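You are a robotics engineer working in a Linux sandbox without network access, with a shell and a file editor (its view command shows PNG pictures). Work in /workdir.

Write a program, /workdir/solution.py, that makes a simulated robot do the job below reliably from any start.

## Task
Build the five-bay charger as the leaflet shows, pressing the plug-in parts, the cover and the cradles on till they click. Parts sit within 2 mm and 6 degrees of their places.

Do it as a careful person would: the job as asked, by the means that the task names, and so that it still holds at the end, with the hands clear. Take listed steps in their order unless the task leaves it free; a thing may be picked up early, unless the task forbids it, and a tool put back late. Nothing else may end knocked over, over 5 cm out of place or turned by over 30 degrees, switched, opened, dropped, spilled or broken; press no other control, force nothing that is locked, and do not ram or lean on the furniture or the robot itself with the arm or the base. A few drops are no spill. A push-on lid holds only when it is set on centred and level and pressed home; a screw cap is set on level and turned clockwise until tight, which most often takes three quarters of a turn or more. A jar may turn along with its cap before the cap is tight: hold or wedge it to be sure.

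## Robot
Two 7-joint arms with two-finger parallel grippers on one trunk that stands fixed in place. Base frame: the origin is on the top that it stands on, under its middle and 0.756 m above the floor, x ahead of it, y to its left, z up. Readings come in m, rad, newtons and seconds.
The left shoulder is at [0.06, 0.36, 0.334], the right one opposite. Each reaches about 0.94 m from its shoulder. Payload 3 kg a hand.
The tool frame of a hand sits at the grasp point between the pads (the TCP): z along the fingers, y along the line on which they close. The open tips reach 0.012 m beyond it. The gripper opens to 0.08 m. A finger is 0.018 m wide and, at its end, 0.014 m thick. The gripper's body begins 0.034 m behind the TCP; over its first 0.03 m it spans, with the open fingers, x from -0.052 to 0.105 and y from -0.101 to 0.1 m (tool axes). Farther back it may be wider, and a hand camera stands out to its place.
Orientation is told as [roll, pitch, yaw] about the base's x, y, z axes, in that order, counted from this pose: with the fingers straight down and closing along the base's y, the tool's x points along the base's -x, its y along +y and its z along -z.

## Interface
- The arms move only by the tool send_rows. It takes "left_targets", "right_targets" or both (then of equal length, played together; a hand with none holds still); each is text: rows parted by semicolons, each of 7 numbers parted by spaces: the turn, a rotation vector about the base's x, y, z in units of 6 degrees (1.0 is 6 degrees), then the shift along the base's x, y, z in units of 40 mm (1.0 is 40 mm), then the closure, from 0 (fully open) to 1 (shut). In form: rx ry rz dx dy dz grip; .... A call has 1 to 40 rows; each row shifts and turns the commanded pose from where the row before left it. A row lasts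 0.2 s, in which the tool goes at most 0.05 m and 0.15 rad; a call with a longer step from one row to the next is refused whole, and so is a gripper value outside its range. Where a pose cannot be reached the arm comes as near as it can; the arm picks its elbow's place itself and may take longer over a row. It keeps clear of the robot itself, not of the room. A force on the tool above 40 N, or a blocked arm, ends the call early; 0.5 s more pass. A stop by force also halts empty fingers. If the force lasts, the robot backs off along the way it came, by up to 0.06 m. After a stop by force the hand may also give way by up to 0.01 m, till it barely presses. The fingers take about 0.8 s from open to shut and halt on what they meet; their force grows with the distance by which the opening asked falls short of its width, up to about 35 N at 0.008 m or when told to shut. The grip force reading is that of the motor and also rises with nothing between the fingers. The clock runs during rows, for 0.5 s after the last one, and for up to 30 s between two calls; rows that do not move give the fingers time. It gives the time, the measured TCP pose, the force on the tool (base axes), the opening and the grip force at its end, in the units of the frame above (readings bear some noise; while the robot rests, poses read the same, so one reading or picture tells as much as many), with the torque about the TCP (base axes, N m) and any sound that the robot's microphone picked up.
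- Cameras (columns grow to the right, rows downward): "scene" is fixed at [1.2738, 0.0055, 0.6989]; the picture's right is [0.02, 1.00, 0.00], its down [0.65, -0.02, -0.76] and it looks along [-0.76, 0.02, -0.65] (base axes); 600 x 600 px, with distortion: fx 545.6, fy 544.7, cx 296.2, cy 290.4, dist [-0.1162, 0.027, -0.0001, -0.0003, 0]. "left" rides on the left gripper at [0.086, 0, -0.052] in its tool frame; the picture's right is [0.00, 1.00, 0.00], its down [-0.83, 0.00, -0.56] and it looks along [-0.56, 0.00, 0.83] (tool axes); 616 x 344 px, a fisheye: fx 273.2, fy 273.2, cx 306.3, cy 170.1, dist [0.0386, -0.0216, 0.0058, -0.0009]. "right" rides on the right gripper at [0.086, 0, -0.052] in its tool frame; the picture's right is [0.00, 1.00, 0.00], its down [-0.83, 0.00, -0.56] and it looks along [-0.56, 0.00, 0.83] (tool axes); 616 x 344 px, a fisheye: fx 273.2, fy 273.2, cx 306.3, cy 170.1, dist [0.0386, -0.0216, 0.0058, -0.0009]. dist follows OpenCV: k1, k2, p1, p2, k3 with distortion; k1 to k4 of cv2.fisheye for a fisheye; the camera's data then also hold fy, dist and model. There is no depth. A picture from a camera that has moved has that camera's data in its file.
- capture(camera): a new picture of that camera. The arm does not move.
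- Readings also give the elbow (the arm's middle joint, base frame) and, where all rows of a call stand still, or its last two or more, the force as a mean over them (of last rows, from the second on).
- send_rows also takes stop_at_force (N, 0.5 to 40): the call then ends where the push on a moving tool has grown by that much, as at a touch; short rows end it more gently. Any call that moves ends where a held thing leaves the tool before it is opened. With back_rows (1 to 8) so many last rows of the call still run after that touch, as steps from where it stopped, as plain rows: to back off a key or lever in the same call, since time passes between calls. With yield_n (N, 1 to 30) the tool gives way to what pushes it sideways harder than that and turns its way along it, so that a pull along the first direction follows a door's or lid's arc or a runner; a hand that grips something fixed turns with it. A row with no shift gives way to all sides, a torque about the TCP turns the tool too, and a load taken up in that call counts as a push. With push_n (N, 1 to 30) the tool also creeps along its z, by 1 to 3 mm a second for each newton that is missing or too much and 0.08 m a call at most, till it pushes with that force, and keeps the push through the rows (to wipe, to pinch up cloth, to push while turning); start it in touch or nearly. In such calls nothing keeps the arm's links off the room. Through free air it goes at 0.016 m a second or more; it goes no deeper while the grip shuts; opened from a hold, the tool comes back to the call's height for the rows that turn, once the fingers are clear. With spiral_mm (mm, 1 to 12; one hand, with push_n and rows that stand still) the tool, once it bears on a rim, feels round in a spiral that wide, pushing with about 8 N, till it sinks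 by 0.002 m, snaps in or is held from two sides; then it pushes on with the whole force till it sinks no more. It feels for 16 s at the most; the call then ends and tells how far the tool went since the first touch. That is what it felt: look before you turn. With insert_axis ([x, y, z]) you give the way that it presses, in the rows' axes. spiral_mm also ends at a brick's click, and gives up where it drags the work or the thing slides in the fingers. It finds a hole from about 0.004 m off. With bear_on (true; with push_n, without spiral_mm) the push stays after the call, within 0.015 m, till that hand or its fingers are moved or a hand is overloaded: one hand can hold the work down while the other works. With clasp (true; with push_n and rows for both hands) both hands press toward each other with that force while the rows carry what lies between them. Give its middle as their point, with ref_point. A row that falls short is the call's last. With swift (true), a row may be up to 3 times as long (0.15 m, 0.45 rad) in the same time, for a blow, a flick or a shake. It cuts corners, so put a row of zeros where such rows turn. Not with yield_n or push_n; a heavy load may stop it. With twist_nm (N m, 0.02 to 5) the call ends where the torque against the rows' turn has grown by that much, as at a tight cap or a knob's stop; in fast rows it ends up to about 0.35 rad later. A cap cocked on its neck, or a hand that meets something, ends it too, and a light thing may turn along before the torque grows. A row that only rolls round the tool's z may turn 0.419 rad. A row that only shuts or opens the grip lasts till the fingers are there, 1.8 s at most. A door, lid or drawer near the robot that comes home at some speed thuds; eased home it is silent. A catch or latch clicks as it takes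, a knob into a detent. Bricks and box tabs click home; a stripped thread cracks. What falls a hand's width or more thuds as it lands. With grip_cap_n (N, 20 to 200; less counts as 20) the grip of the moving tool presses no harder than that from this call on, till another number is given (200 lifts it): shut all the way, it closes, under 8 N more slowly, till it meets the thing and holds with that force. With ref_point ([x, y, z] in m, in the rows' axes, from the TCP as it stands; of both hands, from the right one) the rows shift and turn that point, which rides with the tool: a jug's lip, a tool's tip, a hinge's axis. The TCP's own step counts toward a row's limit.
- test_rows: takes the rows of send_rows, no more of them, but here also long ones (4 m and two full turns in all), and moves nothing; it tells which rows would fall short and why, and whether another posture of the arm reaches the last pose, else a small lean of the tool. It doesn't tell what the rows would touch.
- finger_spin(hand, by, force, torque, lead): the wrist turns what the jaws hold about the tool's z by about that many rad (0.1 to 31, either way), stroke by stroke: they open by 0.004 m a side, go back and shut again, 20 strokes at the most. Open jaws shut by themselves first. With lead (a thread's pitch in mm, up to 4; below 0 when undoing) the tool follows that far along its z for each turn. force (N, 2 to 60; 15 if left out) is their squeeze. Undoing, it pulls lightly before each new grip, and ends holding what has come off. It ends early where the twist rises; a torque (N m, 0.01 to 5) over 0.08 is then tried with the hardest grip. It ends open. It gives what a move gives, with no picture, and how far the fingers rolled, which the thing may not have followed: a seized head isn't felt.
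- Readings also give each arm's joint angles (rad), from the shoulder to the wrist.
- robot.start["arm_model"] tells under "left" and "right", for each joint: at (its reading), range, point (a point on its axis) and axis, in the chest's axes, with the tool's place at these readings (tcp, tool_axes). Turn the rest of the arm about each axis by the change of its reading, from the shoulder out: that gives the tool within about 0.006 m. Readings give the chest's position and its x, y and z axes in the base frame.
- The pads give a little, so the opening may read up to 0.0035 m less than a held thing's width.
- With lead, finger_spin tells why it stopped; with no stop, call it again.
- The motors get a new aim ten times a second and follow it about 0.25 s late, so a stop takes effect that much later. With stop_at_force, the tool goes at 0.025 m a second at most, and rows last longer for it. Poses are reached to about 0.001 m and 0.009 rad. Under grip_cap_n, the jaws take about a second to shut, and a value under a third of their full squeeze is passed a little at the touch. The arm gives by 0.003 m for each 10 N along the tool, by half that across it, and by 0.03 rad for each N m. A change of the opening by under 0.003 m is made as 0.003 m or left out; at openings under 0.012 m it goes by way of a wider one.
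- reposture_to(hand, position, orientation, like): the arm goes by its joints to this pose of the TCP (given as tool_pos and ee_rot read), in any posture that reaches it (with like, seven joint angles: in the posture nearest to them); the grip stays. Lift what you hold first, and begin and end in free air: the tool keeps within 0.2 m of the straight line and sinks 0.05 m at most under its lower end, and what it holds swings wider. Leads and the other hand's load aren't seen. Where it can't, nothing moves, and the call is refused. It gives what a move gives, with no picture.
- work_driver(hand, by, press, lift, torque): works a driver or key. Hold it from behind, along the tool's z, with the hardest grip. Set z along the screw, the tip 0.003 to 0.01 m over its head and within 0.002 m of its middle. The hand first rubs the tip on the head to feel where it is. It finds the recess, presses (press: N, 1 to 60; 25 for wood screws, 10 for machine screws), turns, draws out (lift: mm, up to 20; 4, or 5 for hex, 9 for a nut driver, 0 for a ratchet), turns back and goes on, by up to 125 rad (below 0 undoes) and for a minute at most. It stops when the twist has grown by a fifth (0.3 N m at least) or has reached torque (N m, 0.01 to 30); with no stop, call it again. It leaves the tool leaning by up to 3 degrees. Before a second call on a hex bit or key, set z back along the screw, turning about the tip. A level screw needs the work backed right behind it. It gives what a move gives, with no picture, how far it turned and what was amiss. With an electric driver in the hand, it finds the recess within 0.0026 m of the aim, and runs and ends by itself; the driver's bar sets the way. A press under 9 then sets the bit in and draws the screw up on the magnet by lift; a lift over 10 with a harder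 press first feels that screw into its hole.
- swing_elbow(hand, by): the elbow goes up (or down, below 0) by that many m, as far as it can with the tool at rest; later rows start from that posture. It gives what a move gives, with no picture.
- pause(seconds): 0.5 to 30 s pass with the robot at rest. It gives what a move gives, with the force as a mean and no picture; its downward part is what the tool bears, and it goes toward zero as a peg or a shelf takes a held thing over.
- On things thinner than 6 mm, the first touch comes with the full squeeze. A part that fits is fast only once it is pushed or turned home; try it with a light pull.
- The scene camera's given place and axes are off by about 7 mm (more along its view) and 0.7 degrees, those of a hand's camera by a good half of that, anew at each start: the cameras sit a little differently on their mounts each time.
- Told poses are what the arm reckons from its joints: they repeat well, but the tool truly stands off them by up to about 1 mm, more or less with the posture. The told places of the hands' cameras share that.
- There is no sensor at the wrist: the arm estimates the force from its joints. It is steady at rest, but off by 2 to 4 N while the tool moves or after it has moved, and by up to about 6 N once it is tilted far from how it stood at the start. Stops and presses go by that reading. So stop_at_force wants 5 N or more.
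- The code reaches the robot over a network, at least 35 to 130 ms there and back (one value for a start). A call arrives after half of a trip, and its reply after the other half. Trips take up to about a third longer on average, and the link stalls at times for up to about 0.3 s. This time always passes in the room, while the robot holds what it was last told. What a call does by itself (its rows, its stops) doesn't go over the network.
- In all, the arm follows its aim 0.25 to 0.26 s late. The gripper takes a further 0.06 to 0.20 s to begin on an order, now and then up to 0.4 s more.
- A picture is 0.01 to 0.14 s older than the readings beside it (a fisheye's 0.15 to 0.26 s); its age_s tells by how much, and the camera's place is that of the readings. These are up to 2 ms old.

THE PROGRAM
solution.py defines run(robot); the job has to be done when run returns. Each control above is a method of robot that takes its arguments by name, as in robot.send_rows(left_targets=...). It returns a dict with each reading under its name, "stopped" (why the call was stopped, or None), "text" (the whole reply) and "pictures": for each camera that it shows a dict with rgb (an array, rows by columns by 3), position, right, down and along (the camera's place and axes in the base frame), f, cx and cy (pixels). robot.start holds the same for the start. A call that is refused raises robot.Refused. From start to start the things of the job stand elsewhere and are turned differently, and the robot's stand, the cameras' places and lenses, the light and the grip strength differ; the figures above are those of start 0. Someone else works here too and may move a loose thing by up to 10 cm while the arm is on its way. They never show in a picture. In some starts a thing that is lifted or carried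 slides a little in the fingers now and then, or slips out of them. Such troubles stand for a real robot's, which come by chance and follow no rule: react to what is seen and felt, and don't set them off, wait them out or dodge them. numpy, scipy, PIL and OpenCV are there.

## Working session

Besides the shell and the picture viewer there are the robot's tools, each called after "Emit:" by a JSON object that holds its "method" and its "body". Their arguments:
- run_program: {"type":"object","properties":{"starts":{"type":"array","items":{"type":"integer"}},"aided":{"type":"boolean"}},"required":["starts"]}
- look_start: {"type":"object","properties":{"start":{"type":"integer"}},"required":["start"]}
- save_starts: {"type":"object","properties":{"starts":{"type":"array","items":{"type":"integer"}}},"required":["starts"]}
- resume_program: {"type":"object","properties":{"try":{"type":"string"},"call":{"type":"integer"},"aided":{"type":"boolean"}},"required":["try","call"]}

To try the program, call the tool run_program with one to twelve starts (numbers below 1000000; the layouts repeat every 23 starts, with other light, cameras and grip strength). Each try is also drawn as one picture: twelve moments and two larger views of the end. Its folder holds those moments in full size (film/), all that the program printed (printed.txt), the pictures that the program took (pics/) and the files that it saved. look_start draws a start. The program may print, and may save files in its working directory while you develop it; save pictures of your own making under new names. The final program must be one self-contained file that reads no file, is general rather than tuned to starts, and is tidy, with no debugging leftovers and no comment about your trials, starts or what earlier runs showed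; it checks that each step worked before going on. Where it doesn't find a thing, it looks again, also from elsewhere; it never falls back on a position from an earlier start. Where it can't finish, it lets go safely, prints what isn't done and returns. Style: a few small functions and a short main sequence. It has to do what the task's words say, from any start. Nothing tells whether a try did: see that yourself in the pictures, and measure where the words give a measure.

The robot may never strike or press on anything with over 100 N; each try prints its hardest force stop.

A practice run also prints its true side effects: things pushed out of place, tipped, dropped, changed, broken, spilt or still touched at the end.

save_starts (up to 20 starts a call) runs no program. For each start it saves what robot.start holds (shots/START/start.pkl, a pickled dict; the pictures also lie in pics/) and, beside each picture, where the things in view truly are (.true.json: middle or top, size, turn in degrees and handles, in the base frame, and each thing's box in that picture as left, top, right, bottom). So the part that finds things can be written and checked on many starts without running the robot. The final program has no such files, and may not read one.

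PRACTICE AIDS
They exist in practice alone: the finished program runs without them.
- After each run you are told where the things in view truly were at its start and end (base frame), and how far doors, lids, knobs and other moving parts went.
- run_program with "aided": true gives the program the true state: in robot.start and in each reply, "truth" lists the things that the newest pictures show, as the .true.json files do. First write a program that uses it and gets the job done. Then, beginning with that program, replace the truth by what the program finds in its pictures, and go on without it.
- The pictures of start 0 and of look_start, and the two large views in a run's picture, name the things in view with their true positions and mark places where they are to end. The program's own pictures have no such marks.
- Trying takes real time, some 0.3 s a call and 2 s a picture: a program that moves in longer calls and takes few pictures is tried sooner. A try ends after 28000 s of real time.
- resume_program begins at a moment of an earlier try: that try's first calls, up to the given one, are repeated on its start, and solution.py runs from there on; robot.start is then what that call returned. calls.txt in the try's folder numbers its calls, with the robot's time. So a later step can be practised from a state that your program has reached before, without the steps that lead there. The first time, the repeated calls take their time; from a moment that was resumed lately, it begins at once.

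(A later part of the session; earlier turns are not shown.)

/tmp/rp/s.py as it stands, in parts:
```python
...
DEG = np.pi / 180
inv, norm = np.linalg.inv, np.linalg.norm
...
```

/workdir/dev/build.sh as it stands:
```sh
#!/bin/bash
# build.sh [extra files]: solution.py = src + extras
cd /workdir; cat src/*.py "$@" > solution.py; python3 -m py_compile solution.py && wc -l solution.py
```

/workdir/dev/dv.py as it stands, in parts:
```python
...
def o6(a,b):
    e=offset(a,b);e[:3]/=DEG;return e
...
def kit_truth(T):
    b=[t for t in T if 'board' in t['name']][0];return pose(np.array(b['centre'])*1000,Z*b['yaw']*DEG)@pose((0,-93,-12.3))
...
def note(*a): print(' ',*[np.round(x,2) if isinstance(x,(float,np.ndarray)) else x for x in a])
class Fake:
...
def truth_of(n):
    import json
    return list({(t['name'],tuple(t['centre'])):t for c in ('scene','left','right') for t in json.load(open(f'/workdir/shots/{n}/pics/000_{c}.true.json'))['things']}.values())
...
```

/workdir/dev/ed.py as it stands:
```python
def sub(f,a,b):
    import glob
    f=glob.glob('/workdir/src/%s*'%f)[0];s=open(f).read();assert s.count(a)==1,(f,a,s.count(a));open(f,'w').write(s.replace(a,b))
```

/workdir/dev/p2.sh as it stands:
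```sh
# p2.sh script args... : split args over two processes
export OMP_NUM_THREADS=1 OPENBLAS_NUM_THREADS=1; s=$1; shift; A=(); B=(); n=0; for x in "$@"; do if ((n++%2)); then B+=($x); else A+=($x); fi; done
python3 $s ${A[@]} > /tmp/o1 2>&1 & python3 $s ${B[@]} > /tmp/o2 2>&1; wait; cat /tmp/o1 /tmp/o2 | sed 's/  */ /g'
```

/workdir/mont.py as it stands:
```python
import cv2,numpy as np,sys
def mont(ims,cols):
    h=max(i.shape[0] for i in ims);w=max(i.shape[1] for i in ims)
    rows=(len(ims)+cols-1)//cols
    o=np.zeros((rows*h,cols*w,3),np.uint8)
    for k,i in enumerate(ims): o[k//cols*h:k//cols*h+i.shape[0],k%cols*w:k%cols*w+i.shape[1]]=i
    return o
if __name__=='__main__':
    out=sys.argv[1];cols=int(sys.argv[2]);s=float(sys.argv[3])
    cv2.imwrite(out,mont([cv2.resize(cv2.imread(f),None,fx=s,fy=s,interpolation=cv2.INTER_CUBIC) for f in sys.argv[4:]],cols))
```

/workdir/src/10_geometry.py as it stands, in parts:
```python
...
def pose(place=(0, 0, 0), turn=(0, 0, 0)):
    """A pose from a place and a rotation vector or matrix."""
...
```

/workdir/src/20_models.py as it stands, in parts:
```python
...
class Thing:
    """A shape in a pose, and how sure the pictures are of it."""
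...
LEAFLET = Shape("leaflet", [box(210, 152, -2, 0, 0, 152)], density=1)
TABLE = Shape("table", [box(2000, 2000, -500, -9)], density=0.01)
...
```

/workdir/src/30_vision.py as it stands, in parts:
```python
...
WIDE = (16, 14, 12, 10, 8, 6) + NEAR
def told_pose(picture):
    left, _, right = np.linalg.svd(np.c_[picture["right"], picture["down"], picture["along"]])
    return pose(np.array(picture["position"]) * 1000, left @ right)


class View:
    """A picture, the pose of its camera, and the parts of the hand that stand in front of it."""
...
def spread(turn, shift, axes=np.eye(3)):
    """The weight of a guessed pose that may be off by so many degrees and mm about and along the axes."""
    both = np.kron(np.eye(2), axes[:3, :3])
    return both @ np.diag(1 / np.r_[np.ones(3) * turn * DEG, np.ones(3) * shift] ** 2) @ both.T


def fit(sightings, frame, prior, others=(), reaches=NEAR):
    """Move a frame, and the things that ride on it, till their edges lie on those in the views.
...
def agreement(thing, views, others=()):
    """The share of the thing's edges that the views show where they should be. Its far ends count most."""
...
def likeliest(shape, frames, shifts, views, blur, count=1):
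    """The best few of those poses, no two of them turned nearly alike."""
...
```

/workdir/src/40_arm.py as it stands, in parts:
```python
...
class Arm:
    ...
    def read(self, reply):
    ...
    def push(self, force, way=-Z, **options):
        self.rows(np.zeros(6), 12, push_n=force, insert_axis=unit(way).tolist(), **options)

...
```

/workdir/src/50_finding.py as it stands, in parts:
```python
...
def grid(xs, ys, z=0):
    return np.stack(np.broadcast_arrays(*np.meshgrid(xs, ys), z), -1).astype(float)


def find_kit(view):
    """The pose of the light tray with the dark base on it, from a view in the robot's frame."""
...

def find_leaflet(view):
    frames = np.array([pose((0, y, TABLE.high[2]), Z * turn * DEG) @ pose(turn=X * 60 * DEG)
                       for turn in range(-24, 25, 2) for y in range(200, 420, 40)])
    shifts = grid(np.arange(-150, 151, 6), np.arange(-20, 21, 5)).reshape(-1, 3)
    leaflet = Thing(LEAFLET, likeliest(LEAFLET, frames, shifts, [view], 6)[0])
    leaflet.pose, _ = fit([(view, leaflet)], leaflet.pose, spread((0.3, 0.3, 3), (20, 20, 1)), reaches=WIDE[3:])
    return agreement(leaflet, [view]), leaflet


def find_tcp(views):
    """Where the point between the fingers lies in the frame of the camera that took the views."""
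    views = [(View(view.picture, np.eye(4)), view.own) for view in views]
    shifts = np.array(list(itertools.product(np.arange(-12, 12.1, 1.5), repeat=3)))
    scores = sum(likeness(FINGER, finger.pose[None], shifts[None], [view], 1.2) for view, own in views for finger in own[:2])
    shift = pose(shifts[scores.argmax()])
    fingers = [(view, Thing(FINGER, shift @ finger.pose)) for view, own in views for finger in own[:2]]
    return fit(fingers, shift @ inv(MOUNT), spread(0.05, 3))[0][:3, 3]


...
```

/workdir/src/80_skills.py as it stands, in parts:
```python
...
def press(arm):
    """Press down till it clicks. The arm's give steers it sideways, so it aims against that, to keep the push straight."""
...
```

```bash
cd /workdir; cat src/70_planning.py src/80_skills.py
```

```text
# ---------------------------------------------------------------- planning grasps

SHIFTS = np.array([(x, 0, z) for x in (-12, -9, -6.5, -4.5, -3, -1.5, 0, 1.5, 3, 4.5, 6.5, 9, 12) for z in range(-16, -1)])
TAKING, LEAVING = 8, 4  # how much wider than a part the fingers stand
Move = collections.namedtuple("Move", "arm twist grasp width spare goal")


@functools.cache
def grasps_of(part):
    """Tool poses on a part, by turn and shift, the width gripped for each turn, and how poor each hold is."""
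    pad = np.array([(x, 0, z) for x in np.arange(-7.75, 8, 0.5) for z in np.arange(-5.25, 12, 0.5)])
    grasps, widths, touch, costs = [], [], [], []
    for (limits,), axes in part.handles:
        for axis, angle, flip in itertools.product(axes, range(0, 360, 10), (0, np.pi)):
            turn = pose(np.mean(limits, 1), np.c_[np.cross(axis, np.roll(axis, 1)), axis, np.roll(axis, 1)]) \
                @ pose(turn=Y * angle * DEG) @ pose(turn=Z * flip)
            grasps.append(turn @ [pose(shift) for shift in SHIFTS])
            widths.append(np.ptp(limits, axis=1) @ axis)
            touch.append((distance(np.array([limits]), apply(turn, pad + SHIFTS[:, None])) < 0).mean(1))
            clear = room_for(fingers(widths[-1] + 6), grasps[-1], [Thing(part, np.eye(4))], 2) > 1.4
            costs.append(np.where(clear, 0.04 * abs(SHIFTS[:, 0]), np.inf))
    return np.array(grasps), np.array(widths), 2 * np.sqrt(np.max(touch) / np.maximum(touch, 1e-9)) + costs


def cramp(part, frame, things, spare, shunned=()):
    """For each grasp of a part in this pose, the cost of its tilt and of its nearness to things."""
    grasps, widths, poor = grasps_of(part)
    costs, tools = np.full(poor.shape, np.inf, np.float32), frame @ grasps
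    for width in set(widths):
        chosen = (widths[:, None] == width) & (tools[..., 2, 2] < -0.55) & (poor < 1.5 * poor.min(1, keepdims=True) + 6)
        room = np.min([room_for(fingers(width - 2) + fingers(width + spare), tools[chosen], things, 2.5),
                       room_for(WRIST, tools[chosen], things, 5.5) - 3,
                       room_for(WRIST, tools[chosen], shunned, 10.5) - 8], 0)
        costs[chosen] = np.where(room > 0.5, 0.6 * (2.5 - room) ** 2 + 2 * (1 + tools[chosen, 2, 2]), np.inf)
    return costs


def effort(bench, part, frames, things):
    """For each pose of a part, arm and grasp, the strain on the arm; infinite where the hand comes near the things."""
    tools = frames[:, None] @ grasps_of(part)[0][:, len(SHIFTS) // 2]
    costs = np.full((len(frames), len(bench.workers), tools.shape[1]), np.inf, np.float32)
    clear = tools[..., 2, 2] < -0.55
    clear[clear] = room_for(WRIST + fingers(40), tools[clear], things, 9) > 8
    for n, arm in enumerate(bench.workers if clear.any() else ()):
        joints, strain = arm.solve(bench.kit @ raised(tools[clear], 15))
        costs[:, n][clear] = np.where(bench.clearance(arm, joints, WRIST, things) > 12, strain + n, np.inf)
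    return costs


def free_spots(bench, thing):
    """A few places on the tray, well apart, with room to set the thing down."""
    cells = grid(np.arange(-300, 301, 20), np.arange(-40, 181, 20)).reshape(-1, 3)
    room = gaps(cells + 4 * Z, [other for other in bench.things(thing) if other.shape is not TRAY], 70)
    score = room - 0.1 * abs(norm(apply(bench.kit, cells) - bench.workers[0].pivots[0], axis=1) - 600)
    spots = []
    while len(spots) < 3 and room[score.argmax()] > thing.shape.radius + 15:
        spots.append(cells[score.argmax()])
        score[norm(cells - spots[-1], axis=1) < 130] -= 100
    return spots


def others_loose(bench, thing):
    return [Thing(other.shape.solid, other.pose) for other in bench.loose if other is not thing]


def toll(bench, thing, frames, spares):
    """For each of these poses of a thing, the cost of holding it there with each arm, grasp and shift."""
    cramps = [cramp(thing.shape, frame, bench.things(thing) + bench.room, spare, others_loose(bench, thing))
              for frame, spare in zip(frames, spares)]
    return np.array(cramps)[:, None] + effort(bench, thing.shape, np.array(frames), [])[..., None]


def stations(bench, thing, seats):
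    """The seats, the free nests and the poses to rest a thing in on the tray, and the toll of each."""
    part, loose, spots = thing.shape, others_loose(bench, thing), free_spots(bench, thing)
    nests = [pose((x, y, 8)) @ twin for x, y in NESTS for twin in part.twins
             if part.host is BOARD and gaps(np.array([(x, y, 10)]), loose, 15)[0] > 14]
    frames, tolls = seats + nests, [toll(bench, thing, seats + nests, [LEAVING] * len(seats) + [TAKING] * len(nests))]
    things = loose + [other for other in bench.things(thing) if other.shape is not TRAY]
    for up in part.rests if spots else ():
        rests = [lying(part, up, heading * DEG) for heading in range(0, 360, 30)]
        rests = [pose(spot - Z * apply(rest, part.hull)[:, 2].min()) @ rest for spot in spots for rest in rests]
        frames += rests
        tolls.append(cramp(part, rests[0], [Thing(TRAY, np.eye(4))], TAKING)
                     + effort(bench, part, np.array(rests), things)[..., None])
    return np.array(frames), np.concatenate(tolls)


def ways_on(part, tolls, seat_count):
    """The cost of finishing from each station and hold, with the part landed there a step askew either way or true."""
    turns = np.arange(tolls.shape[2]).reshape(-1, 36, 2)
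    landings = np.array([tolls[:, :, np.roll(turns, step, 1).ravel()] + abs(step) for step in (-1, 0, 1)])
    landings[::2, :seat_count] = np.inf
    landing, to_go = landings.min(0), np.float32([0] * seat_count + [np.inf] * (len(tolls) - seat_count))
    for _ in range(5):
        onward = landing + to_go[:, None, None, None]
        to_go = np.minimum(to_go, (tolls + np.float32(onward.min(0) + grasps_of(part)[2] + 2)).min((1, 2, 3)))
    landings += to_go[:, None, None, None]
    return landings


def twisted(thing):
    """The thing's pose and those that closing jaws can twist it into, and how much wider they must open for each."""
    part, middle = thing.shape, pose(thing.middle)
    starts = [middle @ pose(turn=Z * twist / part.radius) @ inv(middle) @ thing.pose for twist in (0, 4, -4, 8, -8, 12, -12)]
    sizes = np.array([abs(apply(inv(start) @ thing.pose, part.hull) - part.middle).max(0) for start in starts])
    return starts, TAKING + 2 * (sizes - sizes[0]).max(1)


def plan(bench, thing, seats, setbacks):
    """The first move of the easiest way into one of the seats, setting the part down to grip it anew where need be.

    A part may be set down one step askew, from where it settles flat. One that the jaws have twisted is
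    only put down on the side that it lay on. After setbacks, chance helps to choose among similar ways.
    """
    part, (grasps, widths, poor) = thing.shape, grasps_of(thing.shape)
    frames, tolls = stations(bench, thing, seats)
    tolls += np.random.default_rng(setbacks).random((*tolls.shape[:3], 1)) * min(0.7 * setbacks, 3)
    onward, (starts, spares) = ways_on(part, tolls, len(seats)), twisted(thing)
    alike = len(seats) + np.flatnonzero(frames[len(seats):, 2, :3] @ thing.pose[2, :3] > 0.9)
    totals = toll(bench, thing, starts, spares) + poor + (spares - TAKING)[:, None, None, None]
    totals[0] += onward.min((0, 1))
    totals[1:] += onward[:, alike].min((0, 1), initial=np.inf) + 2
    if totals.min() == np.inf:
        raise Trouble(f"there is no way to grip the {part.name}")
    start, arm, turn, shift = np.unravel_index(totals.argmin(), totals.shape)
    step, station = min(itertools.product(range(3), alike if start else range(len(frames))),
                        key=lambda landing: onward[landing][arm, turn, shift])
    goal = frames[station]
    if step != 1:
        foot = pose((*apply(goal, part.middle)[:2], apply(goal, part.hull)[:, 2].min() + 3))
        axis = (goal @ grasps[turn - turn % 2, shift])[:3, 1]
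        goal = raised(foot @ pose(turn=axis * (1 - step) * 10 * DEG) @ inv(foot) @ goal, 1)
    note("plan", totals.min() + 2, bench.workers[arm].side, widths[turn], SHIFTS[shift], "twist", start, "tilt", [round(np.arccos(-(f @ grasps[turn, shift])[2, 2] * 0.99999) / DEG) for f in (thing.pose, frames[station], goal)], goal[:3, 3], goal[2, :3])
    return Move(bench.workers[arm], inv(thing.pose) @ starts[start], grasps[turn, shift], widths[turn], spares[start], goal)


# ---------------------------------------------------------------- handling a part

def hover(tool, height):
    """The tool drawn up in the plane of its pads."""
    return pose(unit(Z - tool[:3, 1] * tool[2, 1]) * height) @ tool


def locate(bench, part, near, setbacks):
    """A loose part of this kind, measured from close by: the nearest to a spot, or after setbacks another."""
    for search in range(4):
        if bench.missing(part) > 0 and search < 2:
            with contextlib.suppress(Trouble):
                inspect(bench, part, near, 130, 200)
        if bench.missing(part) > 0 or search > 1 or (search, setbacks % 4) == (0, 3):
            survey(bench, 210 - 20 * search)
        known = sorted((thing.middle for thing in bench.loose if thing.shape is part), key=lambda spot: norm(spot - near))
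        if known:
            near = known[(search == 0) * (setbacks // 2) % len(known)]
            found = inspect(bench, part, near, 16, part.overlook)
            if found:
                return found[0]
    raise Trouble(f"no loose {part.name} is to be seen")


def take_hold(bench, thing, move):
    """Close the fingers on a thing. Returns its pose in the tool's frame."""
    part, arm, others = thing.shape, move.arm, bench.things(thing)
    arm.width = move.width
    arm.grip(move.width + move.spare)
    bench.reach(arm, hover(thing.pose @ move.twist @ move.grasp, 25))
    view = bench.look(arm)
    seen, _ = fit([(view, thing)], thing.pose, spread(0.5, 0.5), others)
    note("last look", o6(thing.pose, seen), merit(Thing(part, seen), [view], others), thing.merit, len(view.edges(thing, others)))
    if len(view.edges(thing, others)) > 20 and merit(Thing(part, seen), [view], others) < 0.25:
        raise Trouble(f"the {part.name} no longer lies where it was")
    if not arm.move(bench.kit @ seen @ move.twist @ move.grasp, 4, stop_at_force=8):
        raise Trouble(f"the fingers met something beside the {part.name}")
    arm.grip(0)
    miss = offset(inv(move.grasp), inv(bench.tool(arm)) @ seen @ move.twist)
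    note("gripped", arm.width, arm.opening, miss[3:], arm.force)
    if not -4 < arm.opening - move.width < 1 + move.spare - TAKING:
        raise Trouble(f"the fingers missed the {part.name}")
    return nudged(inv(move.grasp), miss * (0, 1, 0, 1, 0, 1))


def pick(bench, thing, move):
    move.arm.load, move.arm.source = [Thing(thing.shape, take_hold(bench, thing, move))], thing.pose @ move.twist
    bench.loose.remove(thing)
    move.arm.move(raised(move.arm.tool, 30), 6)


def release(bench, arm):
    """Let go and lift the hand clear."""
    bench.loose += placed(bench.tool(arm), arm.load)
    arm.load = []
    arm.grip(max(arm.width, arm.opening) + LEAVING)
    arm.move(hover(arm.tool, 35), 7)


def check_load(bench, arm, view):
    """Measure anew where the part sits in the fingers."""
    tool = view.pose @ inv(arm.mount)
    thing, = placed(tool, arm.load)
    sight = unit(thing.middle - view.eye)
    axes = np.c_[np.cross(tool[:3, 1], sight), tool[:3, 1], sight]
    thing.pose, _ = fit([(view, thing)], thing.pose, spread((0.2, 0.1, 0.2), (1, 0.3, 0.1), axes), bench.things())
    note("load", o6(arm.load[0].pose, inv(tool) @ thing.pose), merit(thing, [view], bench.things()), arm.opening, truth_gap(bench, thing))
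    arm.load = placed(inv(tool), [thing])


def on_host(bench, host, view, held=()):
    """Place a view by what a part goes into alone, since that has some play."""
    anchor(view, [host], spread((0.12, 0.12, 0.5), (1, 1, 0.3)), bench.things() + list(held))
    return view


def line_up(bench, arm, goal, host, slacks):
    """Bring the part just over its goal, looking till it is within the next slack. Returns the tool's pose at the goal."""
    part = arm.load[0].shape
    bench.reach(arm, raised(goal, part.depth + 15) @ inv(arm.load[0].pose))
    for slack in slacks:
        view = on_host(bench, host, bench.look(arm), placed(bench.tool(arm), arm.load))
        check_load(bench, arm, view)
        miss = offset(view.pose @ inv(arm.mount) @ arm.load[0].pose, raised(goal, part.depth + 3))
        home = arm.tool @ arm.mount @ inv(view.pose) @ goal @ inv(arm.load[0].pose)
        note("line", miss * np.r_[[1 / DEG] * 3, 1, 1, 1], agreement(host, [view], bench.things() + placed(bench.tool(arm), arm.load)))
        if max(norm(miss[3:5]), abs(miss[2]) * part.radius, abs(miss[5]) / 3) < slack:
            break
        arm.move(raised(home, part.depth + 3), 4, stop_at_force=8)
    return home


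def set_down(bench, arm, rest):
    home = line_up(bench, arm, rest, bench.landmarks[1], (1, 1))
    arm.move(raised(arm.tool, (home - arm.tool)[2, 3] + 0.5), 1, stop_at_force=7)
    note("set", o6(home, arm.tool), arm.force)
    release(bench, arm)


def press(arm):
    """Press down till it clicks. The arm's give steers it sideways, so it aims against that, to keep the push straight."""
    way = 0.25 * unit((arm.pivots[0] - arm.tool[:3, 3]) * (1, 1, 0)) - Z
    for options in ({}, {}, {"spiral_mm": 1.5}, {}):
        arm.push(30, way, **options)
        note("push", o6(_HOME[0], arm.tool), arm.force, arm.clicked, way)
        if arm.clicked:
            break
        way += np.clip(0.02 * arm.force, -0.15, 0.15) * (1, 1, 0)


def insert(bench, arm, seat):
    """Lower the part into its seat, feeling round for the way in if it catches, press it home and let go."""
    part = arm.load[0].shape
    home, arm.clicked = line_up(bench, arm, seat, bench.host(part), (0.5, 0.5, 0.6, 0.8, 1, 1.2)), False
    arm.move(raised(arm.tool, (home - arm.tool)[2, 3] - 1), 0.8, stop_at_force=10)
    note("down", o6(home, arm.tool), arm.force, _HOME.insert(0, home) or "")
    if (arm.tool - home)[2, 3] > 0.6 * part.depth:
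        arm.push(12, spiral_mm=3)
        note("spiral", o6(home, arm.tool), arm.force)
    if (arm.tool - home)[2, 3] > part.depth - 1 and not arm.clicked:
        raise Trouble(f"the {part.name} does not go into its seat")
    press(arm) if part.snaps else arm.push(10)
    note("push", o6(home, arm.tool), arm.force) if not part.snaps else 0
    if arm.clicked:
        arm.load = []
        bench.built.append(Thing(part, seat))
    release(bench, arm)


def sits_right(bench, thing, seat):
    """Measure a part at its seat from close by. Returns whether it is well within what is allowed."""
    part, others, thing.pose = thing.shape, bench.things(thing), seat
    views = [on_host(bench, bench.host(part), view) for view in bench.views(thing.middle, part.overlook)]
    seen = surest(way(part, seat, views, others, True) for way in (refine, settle))
    thing.pose, miss = seen.pose, offset(seat @ pose(part.middle), seen.pose @ pose(part.middle))
    note("SEATED", part.name, miss * np.r_[[1 / DEG] * 3, 1, 1, 1], seen.merit)
    return seen.merit > 0.35 and norm(miss[:3]) < 4 * DEG and norm(miss[3:]) < 1.8 and abs(miss[1]) * part.radius < 2


def true_up(bench, thing):
    """Check a part that has clicked in. If it leans, grip it where it is and press it straight."""
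    seat = thing.pose
    for attempt in range(3):
        try:
            if sits_right(bench, thing, seat):
                return
            move = plan(bench, thing, [seat], attempt)
            held = take_hold(bench, thing, move)
            upright = pose(thing.pose[:3, 3] * Z + seat[:3, 3] * (1, 1, 0), seat[:3, :3])
            move.arm.move(bench.kit @ upright @ inv(held), 1, stop_at_force=15)
            press(move.arm)
            release(bench, move.arm)
        except Trouble as trouble:
            recover(bench, trouble)
        finally:
            thing.pose = seat
    print(f"A {thing.shape.name} has clicked in, but may not sit straight.")


def recover(bench, trouble):
    """Put back what is held, and lift the hands clear."""
    note("TROUBLE", trouble)
    print(f"Setback: {trouble}.")
    for arm in bench.workers:
        with contextlib.suppress(Trouble):
            if arm.load:
                arm.move(raised(arm.tool, 20), 5)
                set_down(bench, arm, arm.source)
        with contextlib.suppress(Trouble):
            if arm.load:
                arm.move(raised(arm.tool, -bench.tool(arm)[2, 3]), 1, stop_at_force=6)
        with contextlib.suppress(Trouble):
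            if bench.tool(arm)[2, 3] < 70:
                release(bench, arm)


def build_in(bench, part):
    """Bring one more part of this kind into a seat."""
    seats = [seat @ twin for seat in bench.free_seats(part) for twin in part.twins]
    near, count, setbacks, moves = np.zeros(3), len(bench.built), 0, 0
    while len(bench.built) == count:
        if setbacks > 8 or moves > 16:
            raise Trouble(f"a {part.name} could not be built in")
        try:
            thing = locate(bench, part, near, setbacks)
            near = thing.middle
            move = plan(bench, thing, seats, setbacks + moves // 4)
            pick(bench, thing, move)
            near, moves = move.goal[:3, 3], moves + 1
            if not any(np.allclose(move.goal, seat) for seat in seats):
                set_down(bench, move.arm, move.goal)
                setbacks = 0
                continue
            insert(bench, move.arm, move.goal)
            if not move.arm.clicked:
                if part.snaps or not sits_right(bench, bench.loose[-1], move.goal):
                    raise Trouble(f"the {part.name} is not home")
                bench.built.append(Thing(bench.loose.pop().shape, move.goal))
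        except Trouble as trouble:
            setbacks += 1
            recover(bench, trouble)
    if part.snaps:
        true_up(bench, bench.built[-1])


def run(robot):
    bench, steps = Bench(robot), (INLET, BAR, BOARD, MODULE, BLOCK, COVER, CRADLE)
    try:
        survey(bench, 230)
        for part in steps:
            while bench.free_seats(part):
                build_in(bench, part)
        print("The charger is built.")
    except Trouble as trouble:
        left = [f"{len(bench.free_seats(part))} {part.name}" for part in steps if bench.free_seats(part)]
        print(f"Stopped, as {trouble}. Not built in: {', '.join(left)}.")
    for arm in bench.workers:
        with contextlib.suppress(Trouble):
            bench.travel(arm, arm.parked)
```

```bash
cd /workdir; cat dev/far.py; cat dev/plan2.py; cat dev/x1.py; cat dev/rec.py; cat dev/lg.py; cat dev/ed.py; cat dev/n.sh; cat dev/st.py
```

```text
exec(open('/workdir/dev/plan2.py').read().split("    t=time.time();print('=='")[0].replace('for s in map(int,sys.argv[1:]):','def setup(s):')+'    return b\n')
def prep(s,spot):
    b=setup(s)
    for part in (INLET,BAR,BOARD,MODULE): b.loose=[t for t in b.loose if t.shape is not part];b.built+=[Thing(part,x) for x in part.seats]
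    th=min(b.loose,key=lambda t:norm(t.middle[:2]-spot));b.loose=[t for t in b.loose if t.shape is not BLOCK or t is th];return b,th
# plans for all layouts from truth (level poses only), leaflet at its nearest
exec(open('/workdir/dev/dv.py').read());I=np.eye(4)
PARTS=(INLET,BAR,BOARD,MODULE,BLOCK,COVER,CRADLE);N=[]
def note(*a): N.append(a)
_st=stations
def stations(*a):
    global FR
    FR=_st(*a);return FR
for s in map(int,sys.argv[1:]):
    F=Fake(s);b=Bench(F);T=truth_of(s);b.kit=K=kit_truth(T);b.workers=sorted(b.arms,key=lambda a:norm(a.pivots[0]-b.kit[:3,3]))
    p=F.start['pictures']['scene'];k=find_kit(View(p,told_pose(p)))[1];sc,lf=find_leaflet(View(p,inv(k)@told_pose(p)))
    b.room=[lf,Thing(TABLE,I),Thing(OUT_OF_BOUNDS,I),Thing(POLE,inv(b.kit))]
    for t in T:
        p=NAMES[t['name'].split()[-1]];c=apply(inv(K),np.array(t['centre'])*1000);f=lying(p,Z if t['tilt']<45 else Y if t['tilt']<135 else -Z,t['yaw']*DEG-np.arctan2(K[1,0],K[0,0]))
        if p.radius<100: c[2]=max(c[2],(0 if c[2]-(p.high-p.low).min()/2>-4 else -9)-apply(f,p.hull)[:,2].min())
        b.loose.append(Thing(p,pose(c)@f))
    if s in SETS: b.loose=[Thing([p for p in PARTS if p.name==n][0],f) for n,f in pickle.load(open(f'/workdir/dev/found{s}.pkl','rb'))]
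    t=time.time();print('==',s,b.workers[0].side,end='')
    for part in PARTS:
        if part not in (MODULE,BLOCK,COVER):
            if part is not CRADLE: b.loose=[t for t in b.loose if t.shape is not part];b.built+=[Thing(part,x) for x in part.seats]
            continue
        print(' ',part.name[-6:],end=' ')
        for th in sorted([t for t in b.loose if t.shape is part],key=lambda t:norm(t.middle)):
            o=''
            for k in range(6):
                try: m=plan(b,th,[x@w for x in b.free_seats(part) for w in part.twins],0);a,goal=m.arm,m.goal;seat=min(part.seats,key=lambda x:norm(goal[:3,3]-x[:3,3]))
                except Trouble as e: o+='FAIL%s'%th.middle.round();seat=b.free_seats(part)[0];break
                n=N[-1];o+=('%.0f'%n[1] if k==0 else '')+a.side[0]+('T%d'%n[6] if n[6] else '');th.pose=goal
                if norm(goal[:3,3]-seat[:3,3])<1: break
                th.pose=min(FR[0],key=lambda f:norm(offset(f,goal)*(9,9,9,1,1,1)));o+='N'*int(th.pose[2,3]==8)
            print(o+('w%d'%m.width if part is COVER else ''),end=' ');th.pose=seat;b.loose.remove(th);b.built.append(th)
    print(' %.0fs'%(time.time()-t),flush=True)

np.set_printoptions(suppress=True,linewidth=250,precision=2)
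import pickle,time
_NOTES=open('notes.txt','w');_LOG=[]
def note(*a): print('[%d]'%(len(_LOG)-1),*[np.round(x,2) if isinstance(x,(float,np.ndarray)) else x for x in a],file=_NOTES,flush=True)
def o6(a,b):
    e=offset(a,b);e[:3]/=DEG;return e
def kit_truth(T):
    b=[t for t in T if 'board' in t['name']][0];return pose(np.array(b['centre'])*1000,Z*b['yaw']*DEG)@pose((0,-93,-12.3))
def extra(r): return [l for l in r['text'].split('\n') if not l.startswith(('left_','right_','chest','clock','left joints','right joints'))]
def truth_gap(bench,thing):
    T=[t for t in _LOG[-1][2].get('truth',[]) if thing.shape.name.split()[-1] in t['name']]
    if not T: return ''
    d,t=min([(apply(inv(bench.kit),np.array(t['centre'])*1000)-thing.middle,t) for t in T],key=lambda o:norm(o[0]))
    dt=t['tilt']-np.arccos(np.clip(thing.pose[2,2],-1,1))/DEG
    return ('!!T' if norm(d)>2 or abs(dt)>3 else 'T')+str(d.round(1))+' %.0f'%dt
_HOME=[np.eye(4)]

class _Rec:
    def __init__(s,r): s._r=r; s.start=r.start; s.Refused=r.Refused; _LOG.append(('start',{},r.start))
    def __getattr__(s,n):
        f=getattr(s._r,n)
        def g(**k):
            try: o=f(**k)
            except s.Refused as e: note('REFUSED',n,str(e)); _LOG.append((n,k,{'refused':str(e)})); raise
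            _LOG.append((n,k,{**o,'pictures':{c:{**p,'rgb':cv2.imencode('.png',p['rgb'])[1]} for c,p in o.get('pictures',{}).items()}}))
            if n!='capture' and extra(o): note('TEXT',extra(o),{k:v for k,v in o.items() if not k.startswith(('left','right','chest','clock','text','truth','pictures'))})
            return o
        return g
_VIEWS={}
_snap=Bench.snap
def _snap2(b,arm):
    v=_snap(b,arm);f=lambda L:[(t.shape.name,t.pose) for t in L]
    _VIEWS[len(_LOG)-1]=dict(pose=v.pose,side=arm.side,mount=arm.mount,opening=arm.opening,kit=b.kit,tool=arm.tool,load=f(arm.load),loose=f(b.loose),built=f(b.built),room=f(b.room),marks=f(b.landmarks),workers=[a.side for a in b.workers]);return v
Bench.snap=_snap2
_run=run
def run(robot):
    r=_Rec(robot);t=time.time()
    try: _run(r)
    finally: note('time',time.time()-t,time.process_time());pickle.dump((_LOG,_VIEWS),open('log.pkl','wb'))
exec(open('/workdir/dev/dv.py').read())
I=np.eye(4);SH={x.name:x for x in (*LANDMARKS,*NAMES.values(),LEAFLET,TABLE,OUT_OF_BOUNDS,POLE)}
class Log:
    def __init__(s,run): s.dir=glob.glob(f'/workdir/runs/{run}'+('' if '_' in run else '*'))[0];s.L,s.V=pickle.load(open(s.dir+'/log.pkl','rb'))
    def pic(s,i): p=list(s.L[i][2]['pictures'].values())[0];return {**p,'rgb':cv2.imdecode(p['rgb'],1)}
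    def th(s,i,*ks): return [Thing(SH[n],f) for k in ks for n,f in s.V[i][k]]
    def things(s,i): return s.th(i,'marks','built','loose')
    def held(s,i,v): return placed(v.pose@inv(s.V[i]['mount']),s.th(i,'load'))
    def view(s,i,anch=True):
        d=s.V[i];v=View(s.pic(i),d['pose'],gripper(inv(d['mount']),d['opening']))
        if anch: T=s.things(i);anchor(v,T[:3],spread(.12,.5),T+s.held(i,v))
        return v
    def last(s,i,n=3): return [k for k in s.V if k<=i][-n:]
    def views(s,i,n=3): return [s.view(k) for k in s.last(i,n)]
    def truth(s,i,name=''):
        K=s.V[s.last(i,1)[0]]['kit']
        return [(t['name'].split()[-1],apply(inv(K),np.array(t['centre'])*1000).round(1),round(t['yaw']-np.arctan2(K[1,0],K[0,0])/DEG),t['tilt']) for t in s.L[i][2].get('truth',[]) if name in t['name']]
    def bench(s,i):
        class R: start=s.L[0][2];Refused=KeyError
        k=s.last(i,1)[0];b=Bench(R);d=s.V[k];b.kit=d['kit'];b.loose,b.built,b.room,b.landmarks=[s.th(k,x) for x in('loose','built','room','marks')]
        b.workers=[b.arms[x=='right'] for x in d['workers']]
        r=[l[2] for l in s.L[:i+1] if 'left_tool_pos' in l[2]][-1]
        for a in b.arms: a.read({**r,'stopped':None})
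        return b
def sheet(ims,n=3,f='v/a.png'):
    ims=list(ims);ims+=[ims[0]*0]*(-len(ims)%n);cv2.imwrite('/workdir/'+f,np.vstack([np.hstack(ims[i:i+n]) for i in range(0,len(ims),n)]))
def sub(f,a,b):
    import glob
    f=glob.glob('/workdir/src/%s*'%f)[0];s=open(f).read();assert s.count(a)==1,(f,a,s.count(a));open(f,'w').write(s.replace(a,b))
# n.sh run from to : compact notes
sed 's/array(//g; s/np.float64(//g; s/)//g; s/  */ /g; s/\[ /[/g; s/ \]/]/g; s/\. / /g; s/\([ \[-]\)0\./\1./g' runs/$1*/notes.txt | awk -F'[][]' -v a=${2:-0} -v b=${3:-99999} '$2>=a && $2<=b' | grep -v survey | cut -c1-${4:-330}
import re,sys,glob,numpy as np,collections
np.set_printoptions(suppress=True,precision=1,linewidth=200)
S=collections.defaultdict(list)
for f in sorted(glob.glob('/workdir/runs/%s*/notes.txt'%sys.argv[1])):
    P=[];sp=0
    for l in open(f):
        A=[np.array(x.split(),float) for x in re.findall(r'\[([-\d. ]+)\]',l)] if re.match(r'\[\d+\] (down|push|SEATED|spiral)',l) else 0
        if ' down ' in l: d=A[1][5];P=[];sp=0
        if '] spiral' in l: sp=1
        if '] push' in l: P.append((A[1],A[2],'snap' in l or 'True' in l))
        if 'SEATED' in l: S[l.split('SEATED ')[1].split(' [')[0]].append(np.r_[d,sp,len(P),P[-1][2],P[-1][0][5],np.hypot(*P[0][1][:2]),P[0][1][2],np.linalg.norm(A[1][:3]),A[1][3:],10*float(l.split()[-1])])
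print('down spiral pushes snap end side Fz turn x y z merit')
for k,v in S.items():
    v=np.array(v);w=v[v[:,3]==v[:,3].max()];print(k,len(w),'/',len(v));print(np.array([w.min(0),np.mean(w,0),w.max(0)]))
```

```bash
cd /workdir; ls dev runs | head -150; df -h . | tail -1
```

```text
dev:
a1.pkl
a1.py
a2.py
a3.py
ba.py
ba19.pkl
build.sh
cal.pkl
cal.py
core0.py
dv.py
e1.py
e2.py
e3.py
ed.py
ex_base.py
far.py
found13.pkl
found14.pkl
found17.pkl
found2.pkl
found3.pkl
found4.pkl
found5.pkl
found6.pkl
found8.pkl
found9.pkl
insp.py
lg.py
m19.npy
m2.py
n.sh
ortho.py
p2.sh
par.sh
plan1.py
plan2.py
rec.py
rec1.py
rec2.py
rec3.py
rec4.py
rec5.py
sfm.py
shapes0.py
slide.py
slide2.py
st.py
x1.py
x2.py
x3.py

runs:
003_start9
004_start9
005_start19
006_start3
006_start34
007_start19
008_start4
008_start5
009_start13
009_start14
009_start17
009_start2
009_start3
009_start6
009_start8
009_start9
010_start6
011_start6
012_start0
012_start13
012_start14
012_start17
012_start2
012_start3
012_start5
012_start8
/dev/vda        252G  3.3G   78G   5% /
```

```bash
cd /workdir; python3 - <<'E'
exec(open('dev/ed.py').read())
sub('80','''    press(arm) if part.snaps else arm.push(10)
    note("push", o6(home, arm.tool), arm.force) if not part.snaps else 0
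''','''    if part.snaps:
        press(arm)
    else:
        arm.push(10)
        note("push", o6(home, arm.tool), arm.force)
''')
E
cat dev/dv.py; cat > dev/fk.py <<'E'
exec(open('/workdir/dev/dv.py').read())
for s in map(int,sys.argv[1:]):
    F=Fake(s);p=F.start['pictures']['scene'];sc,k=find_kit(View(p,told_pose(p)));su,lf=find_leaflet(View(p,inv(k)@told_pose(p)))
    print(s,round(sc,2),round(su,2),o6(kit_truth(truth_of(s)),k).round(0),lf.pose[:2,3].round(),flush=True)
E
time bash dev/p2.sh dev/fk.py $(seq 0 39)
```

```text
import glob,pickle,sys,time
sys.path.insert(0,'/workdir')
for f in sorted(glob.glob('/workdir/src/*.py')): exec(compile(open(f).read(),f,'exec'))
from mont import mont
np.set_printoptions(suppress=True,linewidth=170,precision=2)
def draw(v,things,s=3,gam=.55,others=(),crop=None):
    im=cv2.resize((255*(v.picture['rgb']/255)**gam).astype(np.uint8)[...,::-1],None,fx=s,fy=s,interpolation=cv2.INTER_CUBIC)
    for th in things:
        k=v.edges(th,list(things)+list(others))
        for u in (v.project(apply(th.pose,th.shape.points[k]))+.5)*s-.5: cv2.circle(im,tuple(np.round(u*4).astype(int)),3,(0,0,255),-1,cv2.LINE_AA,2)
    if crop is not None:
        c=(v.project(crop[0])*s).astype(int);r=crop[1]
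        im=cv2.copyMakeBorder(im,r,r,r,r,0);c=np.clip(c,0,np.array(im.shape[1::-1])-2*r);im=im[c[1]:c[1]+2*r,c[0]:c[0]+2*r]
    return im
def o6(a,b):
    e=offset(a,b);e[:3]/=DEG;return e
def tool_of(r,h): return pose(np.array(r[h+'_tool_pos'])*1000,Rotation.from_euler('xyz',r[h+'_ee_rot']).as_matrix()@np.diag([-1.,1,-1]))
def kit_truth(T):
    b=[t for t in T if 'board' in t['name']][0];return pose(np.array(b['centre'])*1000,Z*b['yaw']*DEG)@pose((0,-93,-12.3))
SETS={int(f.split('start')[1].split('/')[0]):f for f in glob.glob('/workdir/runs/00[89]_*/data.pkl')}
NAMES={'inlet':INLET,'bar':BAR,'board':BOARD,'block':BLOCK,'module':MODULE,'cover':COVER,'cradle':CRADLE}
def face_offsets(groups,reach=2.5):
    """groups: list of lists of (view,thing,others) sharing one rigid pose; least squares for face plane shifts"""
    sh=groups[0][0][1].shape;keys={};idx=np.zeros((len(sh.points),2),int)
    for i,(p,f) in enumerate(zip(sh.points,sh.faces)):
        for k in (0,1):
            a=abs(f[k]).argmax();idx[i,k]=keys.setdefault(('xyz'[a],round(float(p[a]),2)),len(keys))
    n=len(keys);H=np.eye(n)*3;g=np.zeros(n)
    for G in groups:
        A=[];b=[];w=[]
        for v,th,ot in G:
            c=v.edges(th,ot)
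            if not len(c): continue
            P,pull,miss,st=v.match(th,c,reach);r=np.zeros((len(c),n+6));r[:,n:]=np.c_[np.cross(P-G[0][1].pose[:3,3],pull),pull]
            for k in (0,1): r[np.arange(len(c)),idx[c,k]]+=((abs(unit(sh.faces[c,k]))@th.pose[:3,:3].T)*pull).sum(1)
            A.append(r);b.append(miss);w.append(st**2/(1+(miss/1.2)**2)**2)
        if not A: continue
        A=np.concatenate(A);b=np.concatenate(b);w=np.concatenate(w);h=A.T@(A*w[:,None]);e=A.T@(w*b);hi=inv(h[n:,n:]+spread(.5,2))
        H+=h[:n,:n]-h[:n,n:]@hi@h[n:,:n];g+=e[:n]-h[:n,n:]@hi@e[n:]
    x=np.linalg.solve(H,g)
    print(sh.name,' '.join('%s%g>%.2f'%(*k,k[1]+x[i]) for k,i in sorted(keys.items()) if H[i,i]>40))
def note(*a): print(' ',*[np.round(x,2) if isinstance(x,(float,np.ndarray)) else x for x in a])
class Fake:
    Refused=KeyError
    def __init__(s,n): s.start=pickle.load(open(f'/workdir/shots/{n}/start.pkl','rb'))
def truth_of(n):
    import json
    return list({(t['name'],tuple(t['centre'])):t for c in ('scene','left','right') for t in json.load(open(f'/workdir/shots/{n}/pics/000_{c}.true.json'))['things']}.values())
def gripper(tool,o): return placed(tool,fingers(o,FINGER)+WRIST[:1])
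0 0.64 0.86 [-1. -0. -0. 13. -4. 0.] [-48. 261.]
2 0.74 0.44 [-0. -0. 0. 6. -1. 5.] [-66. 314.]
4 0.68 0.86 [ 0. -0. 0. 17. -0. -12.] [ 23. 257.]
6 0.69 0.84 [-0. 0. -0. 5. 3. 13.] [ -5. 260.]
8 0.64 0.8 [-0. 0. 0. 5. -4. 8.] [ 22. 262.]
10 0.67 0.8 [ -0. -0. 1. 2. -13. -1.] [ 13. 253.]
12 0.71 0.75 [ 0. -0. -0. 3. 0. 2.] [-59. 235.]
14 0.75 0.84 [-1. -0. -0. 5. 8. 6.] [-15. 256.]
16 0.63 0.89 [-0. 1. -0. -7. -3. 2.] [ 40. 263.]
18 0.68 0.81 [ 0. 1. -0. -15. 3. 11.] [-52. 254.]
20 0.68 0.86 [-1. -0. 0. 1. -9. 4.] [-27. 259.]
22 0.69 0.82 [ -0. 1. 0. -23. -13. 2.] [ -5. 262.]
24 0.68 0.84 [-0. -0. 1. -3. -6. -7.] [ 71. 259.]
26 0.72 0.7 [ 0. 0. -0. 4. 10. 14.] [ 60. 249.]
28 0.67 0.8 [ 0. -1. 1. -4. -1. -9.] [ 1. 264.]
30 0.7 0.79 [ 0. 0. -0. 2. -7. 9.] [ 31. 258.]
32 0.73 0.82 [ 0. 1. 0. 3. -2. 3.] [-39. 252.]
34 0.66 0.89 [-0. 0. 0. -3. 2. 10.] [ 32. 262.]
36 0.71 0.77 [-0. -0. -0. 8. 1. 5.] [ -3. 262.]
38 0.71 0.89 [-0. 0. 1. 2. 2. 7.] [ 4. 256.]
1 0.75 0.77 [-0. 0. 1. 11. -2. 10.] [ 66. 261.]
3 0.69 0.8 [ 0. 1. 0. -7. -0. 16.] [ 60. 252.]
5 0.65 0.79 [ 0. 1. 1. -1. 3. 14.] [ 3. 264.]
7 0.67 0.84 [ 1. -1. 0. 10. 9. -9.] [ 29. 260.]
9 0.74 0.79 [-1. 0. 1. 1. -8. 3.] [-35. 244.]
11 0.7 0.86 [ -0. -0. 0. 10. -12. -2.] [ 32. 262.]
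13 0.68 0.8 [ 1. -0. -1. -11. 15. -11.] [ -2. 262.]
15 0.71 0.82 [ 0. 0. 0. -5. 16. 10.] [ 3. 256.]
17 0.72 0.74 [ -0. -0. 0. 0. -9. -10.] [-36. 249.]
19 0.68 0.88 [-0. 0. 0. 9. 2. -7.] [ -3. 251.]
21 0.68 0.81 [ -0. 1. 1. -2. -22. 8.] [ 23. 257.]
23 0.6 0.83 [ 1. 1. -0. -18. 26. -4.] [-48. 259.]
25 0.67 0.83 [ -0. 0. 0. -13. -0. -7.] [-23. 245.]
27 0.69 0.95 [ 0. 0. -1. -0. 14. 6.] [ 22. 261.]
29 0.67 0.84 [ 1. 0. -0. 6. 29. -3.] [ -3. 258.]
31 0.65 0.79 [-0. -0. 0. -1. -4. -8.] [ 22. 260.]
33 0.72 0.8 [-0. -0. -1. 17. 1. -1.] [ 9. 253.]
35 0.63 0.77 [ 0. 0. 0. -3. -3. 1.] [-68. 251.]
37 0.65 0.87 [ -0. -0. 1. 12. -11. 0.] [ -9. 256.]
39 0.68 0.84 [ 0. 1. -0. -7. 1. 5.] [ 40. 264.]
real	0m16.459s
user	0m31.240s
sys	0m0.702s
```

```bash
cd /workdir; python3 - <<'E'
exec(open('dev/ed.py').read())
s=open('src/50_finding.py').read()
a=s[s.index('def find_leaflet'):s.index('def find_tcp')]
sub('50',a,'''def find_leaflet(view):
    """The leaflet that leans behind the tray, from a view in the kit's frame."""
    shifts, options = grid(np.arange(-150, 151, 6), np.arange(-10, 11, 5)).reshape(-1, 3), []
    for y in range(200, 340, 20):
        frames = np.array([pose((0, y, TABLE.high[2]), Z * turn * DEG) @ pose(turn=X * 60 * DEG) for turn in range(-24, 25, 2)])
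        leaflet = Thing(LEAFLET, likeliest(LEAFLET, frames, shifts, [view], 6)[0])
        leaflet.pose, _ = fit([(view, leaflet)], leaflet.pose, spread((0.3, 0.3, 3), (20, 20, 1)), reaches=WIDE[3:])
        options.append((agreement(leaflet, [view]), leaflet))
    return max(options, key=lambda option: option[0])


''')
E
time bash dev/p2.sh dev/fk.py $(seq 0 39) | awk '{print $1,$2,$3,$(NF-1),$NF}' | paste - - - -; bash dev/build.sh dev/x1.py dev/rec.py
```

```text
0 0.64 0.86 [-48. 261.]	2 0.74 0.64 [-28. 245.]	4 0.68 0.86 23. 257.]	6 0.69 0.84 -5. 260.]
8 0.64 0.8 22. 262.]	10 0.67 0.8 13. 253.]	12 0.71 0.8 [-74. 252.]	14 0.75 0.84 [-15. 256.]
16 0.63 0.89 40. 263.]	18 0.68 0.81 [-52. 254.]	20 0.68 0.86 [-27. 259.]	22 0.69 0.82 -5. 262.]
24 0.68 0.84 71. 259.]	26 0.72 0.7 60. 249.]	28 0.67 0.8 1. 264.]	30 0.7 0.79 31. 258.]
32 0.73 0.82 [-39. 252.]	34 0.66 0.89 32. 262.]	36 0.71 0.78 -3. 262.]	38 0.71 0.89 4. 256.]
1 0.75 0.77 66. 261.]	3 0.69 0.8 60. 252.]	5 0.65 0.79 3. 264.]	7 0.67 0.84 29. 260.]
9 0.74 0.89 [-39. 253.]	11 0.7 0.86 32. 262.]	13 0.68 0.8 -2. 262.]	15 0.71 0.82 3. 256.]
17 0.72 0.74 [-36. 249.]	19 0.68 0.88 -3. 251.]	21 0.68 0.81 23. 257.]	23 0.6 0.83 [-48. 259.]
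25 0.67 0.84 [-23. 245.]	27 0.69 0.95 22. 261.]	29 0.67 0.84 -3. 258.]	31 0.65 0.8 22. 260.]
33 0.72 0.8 9. 253.]	35 0.63 0.77 [-68. 251.]	37 0.65 0.87 -9. 256.]	39 0.68 0.84 40. 264.]
1380 solution.py
real	0m16.906s
user	0m32.981s
sys	0m0.489s
```

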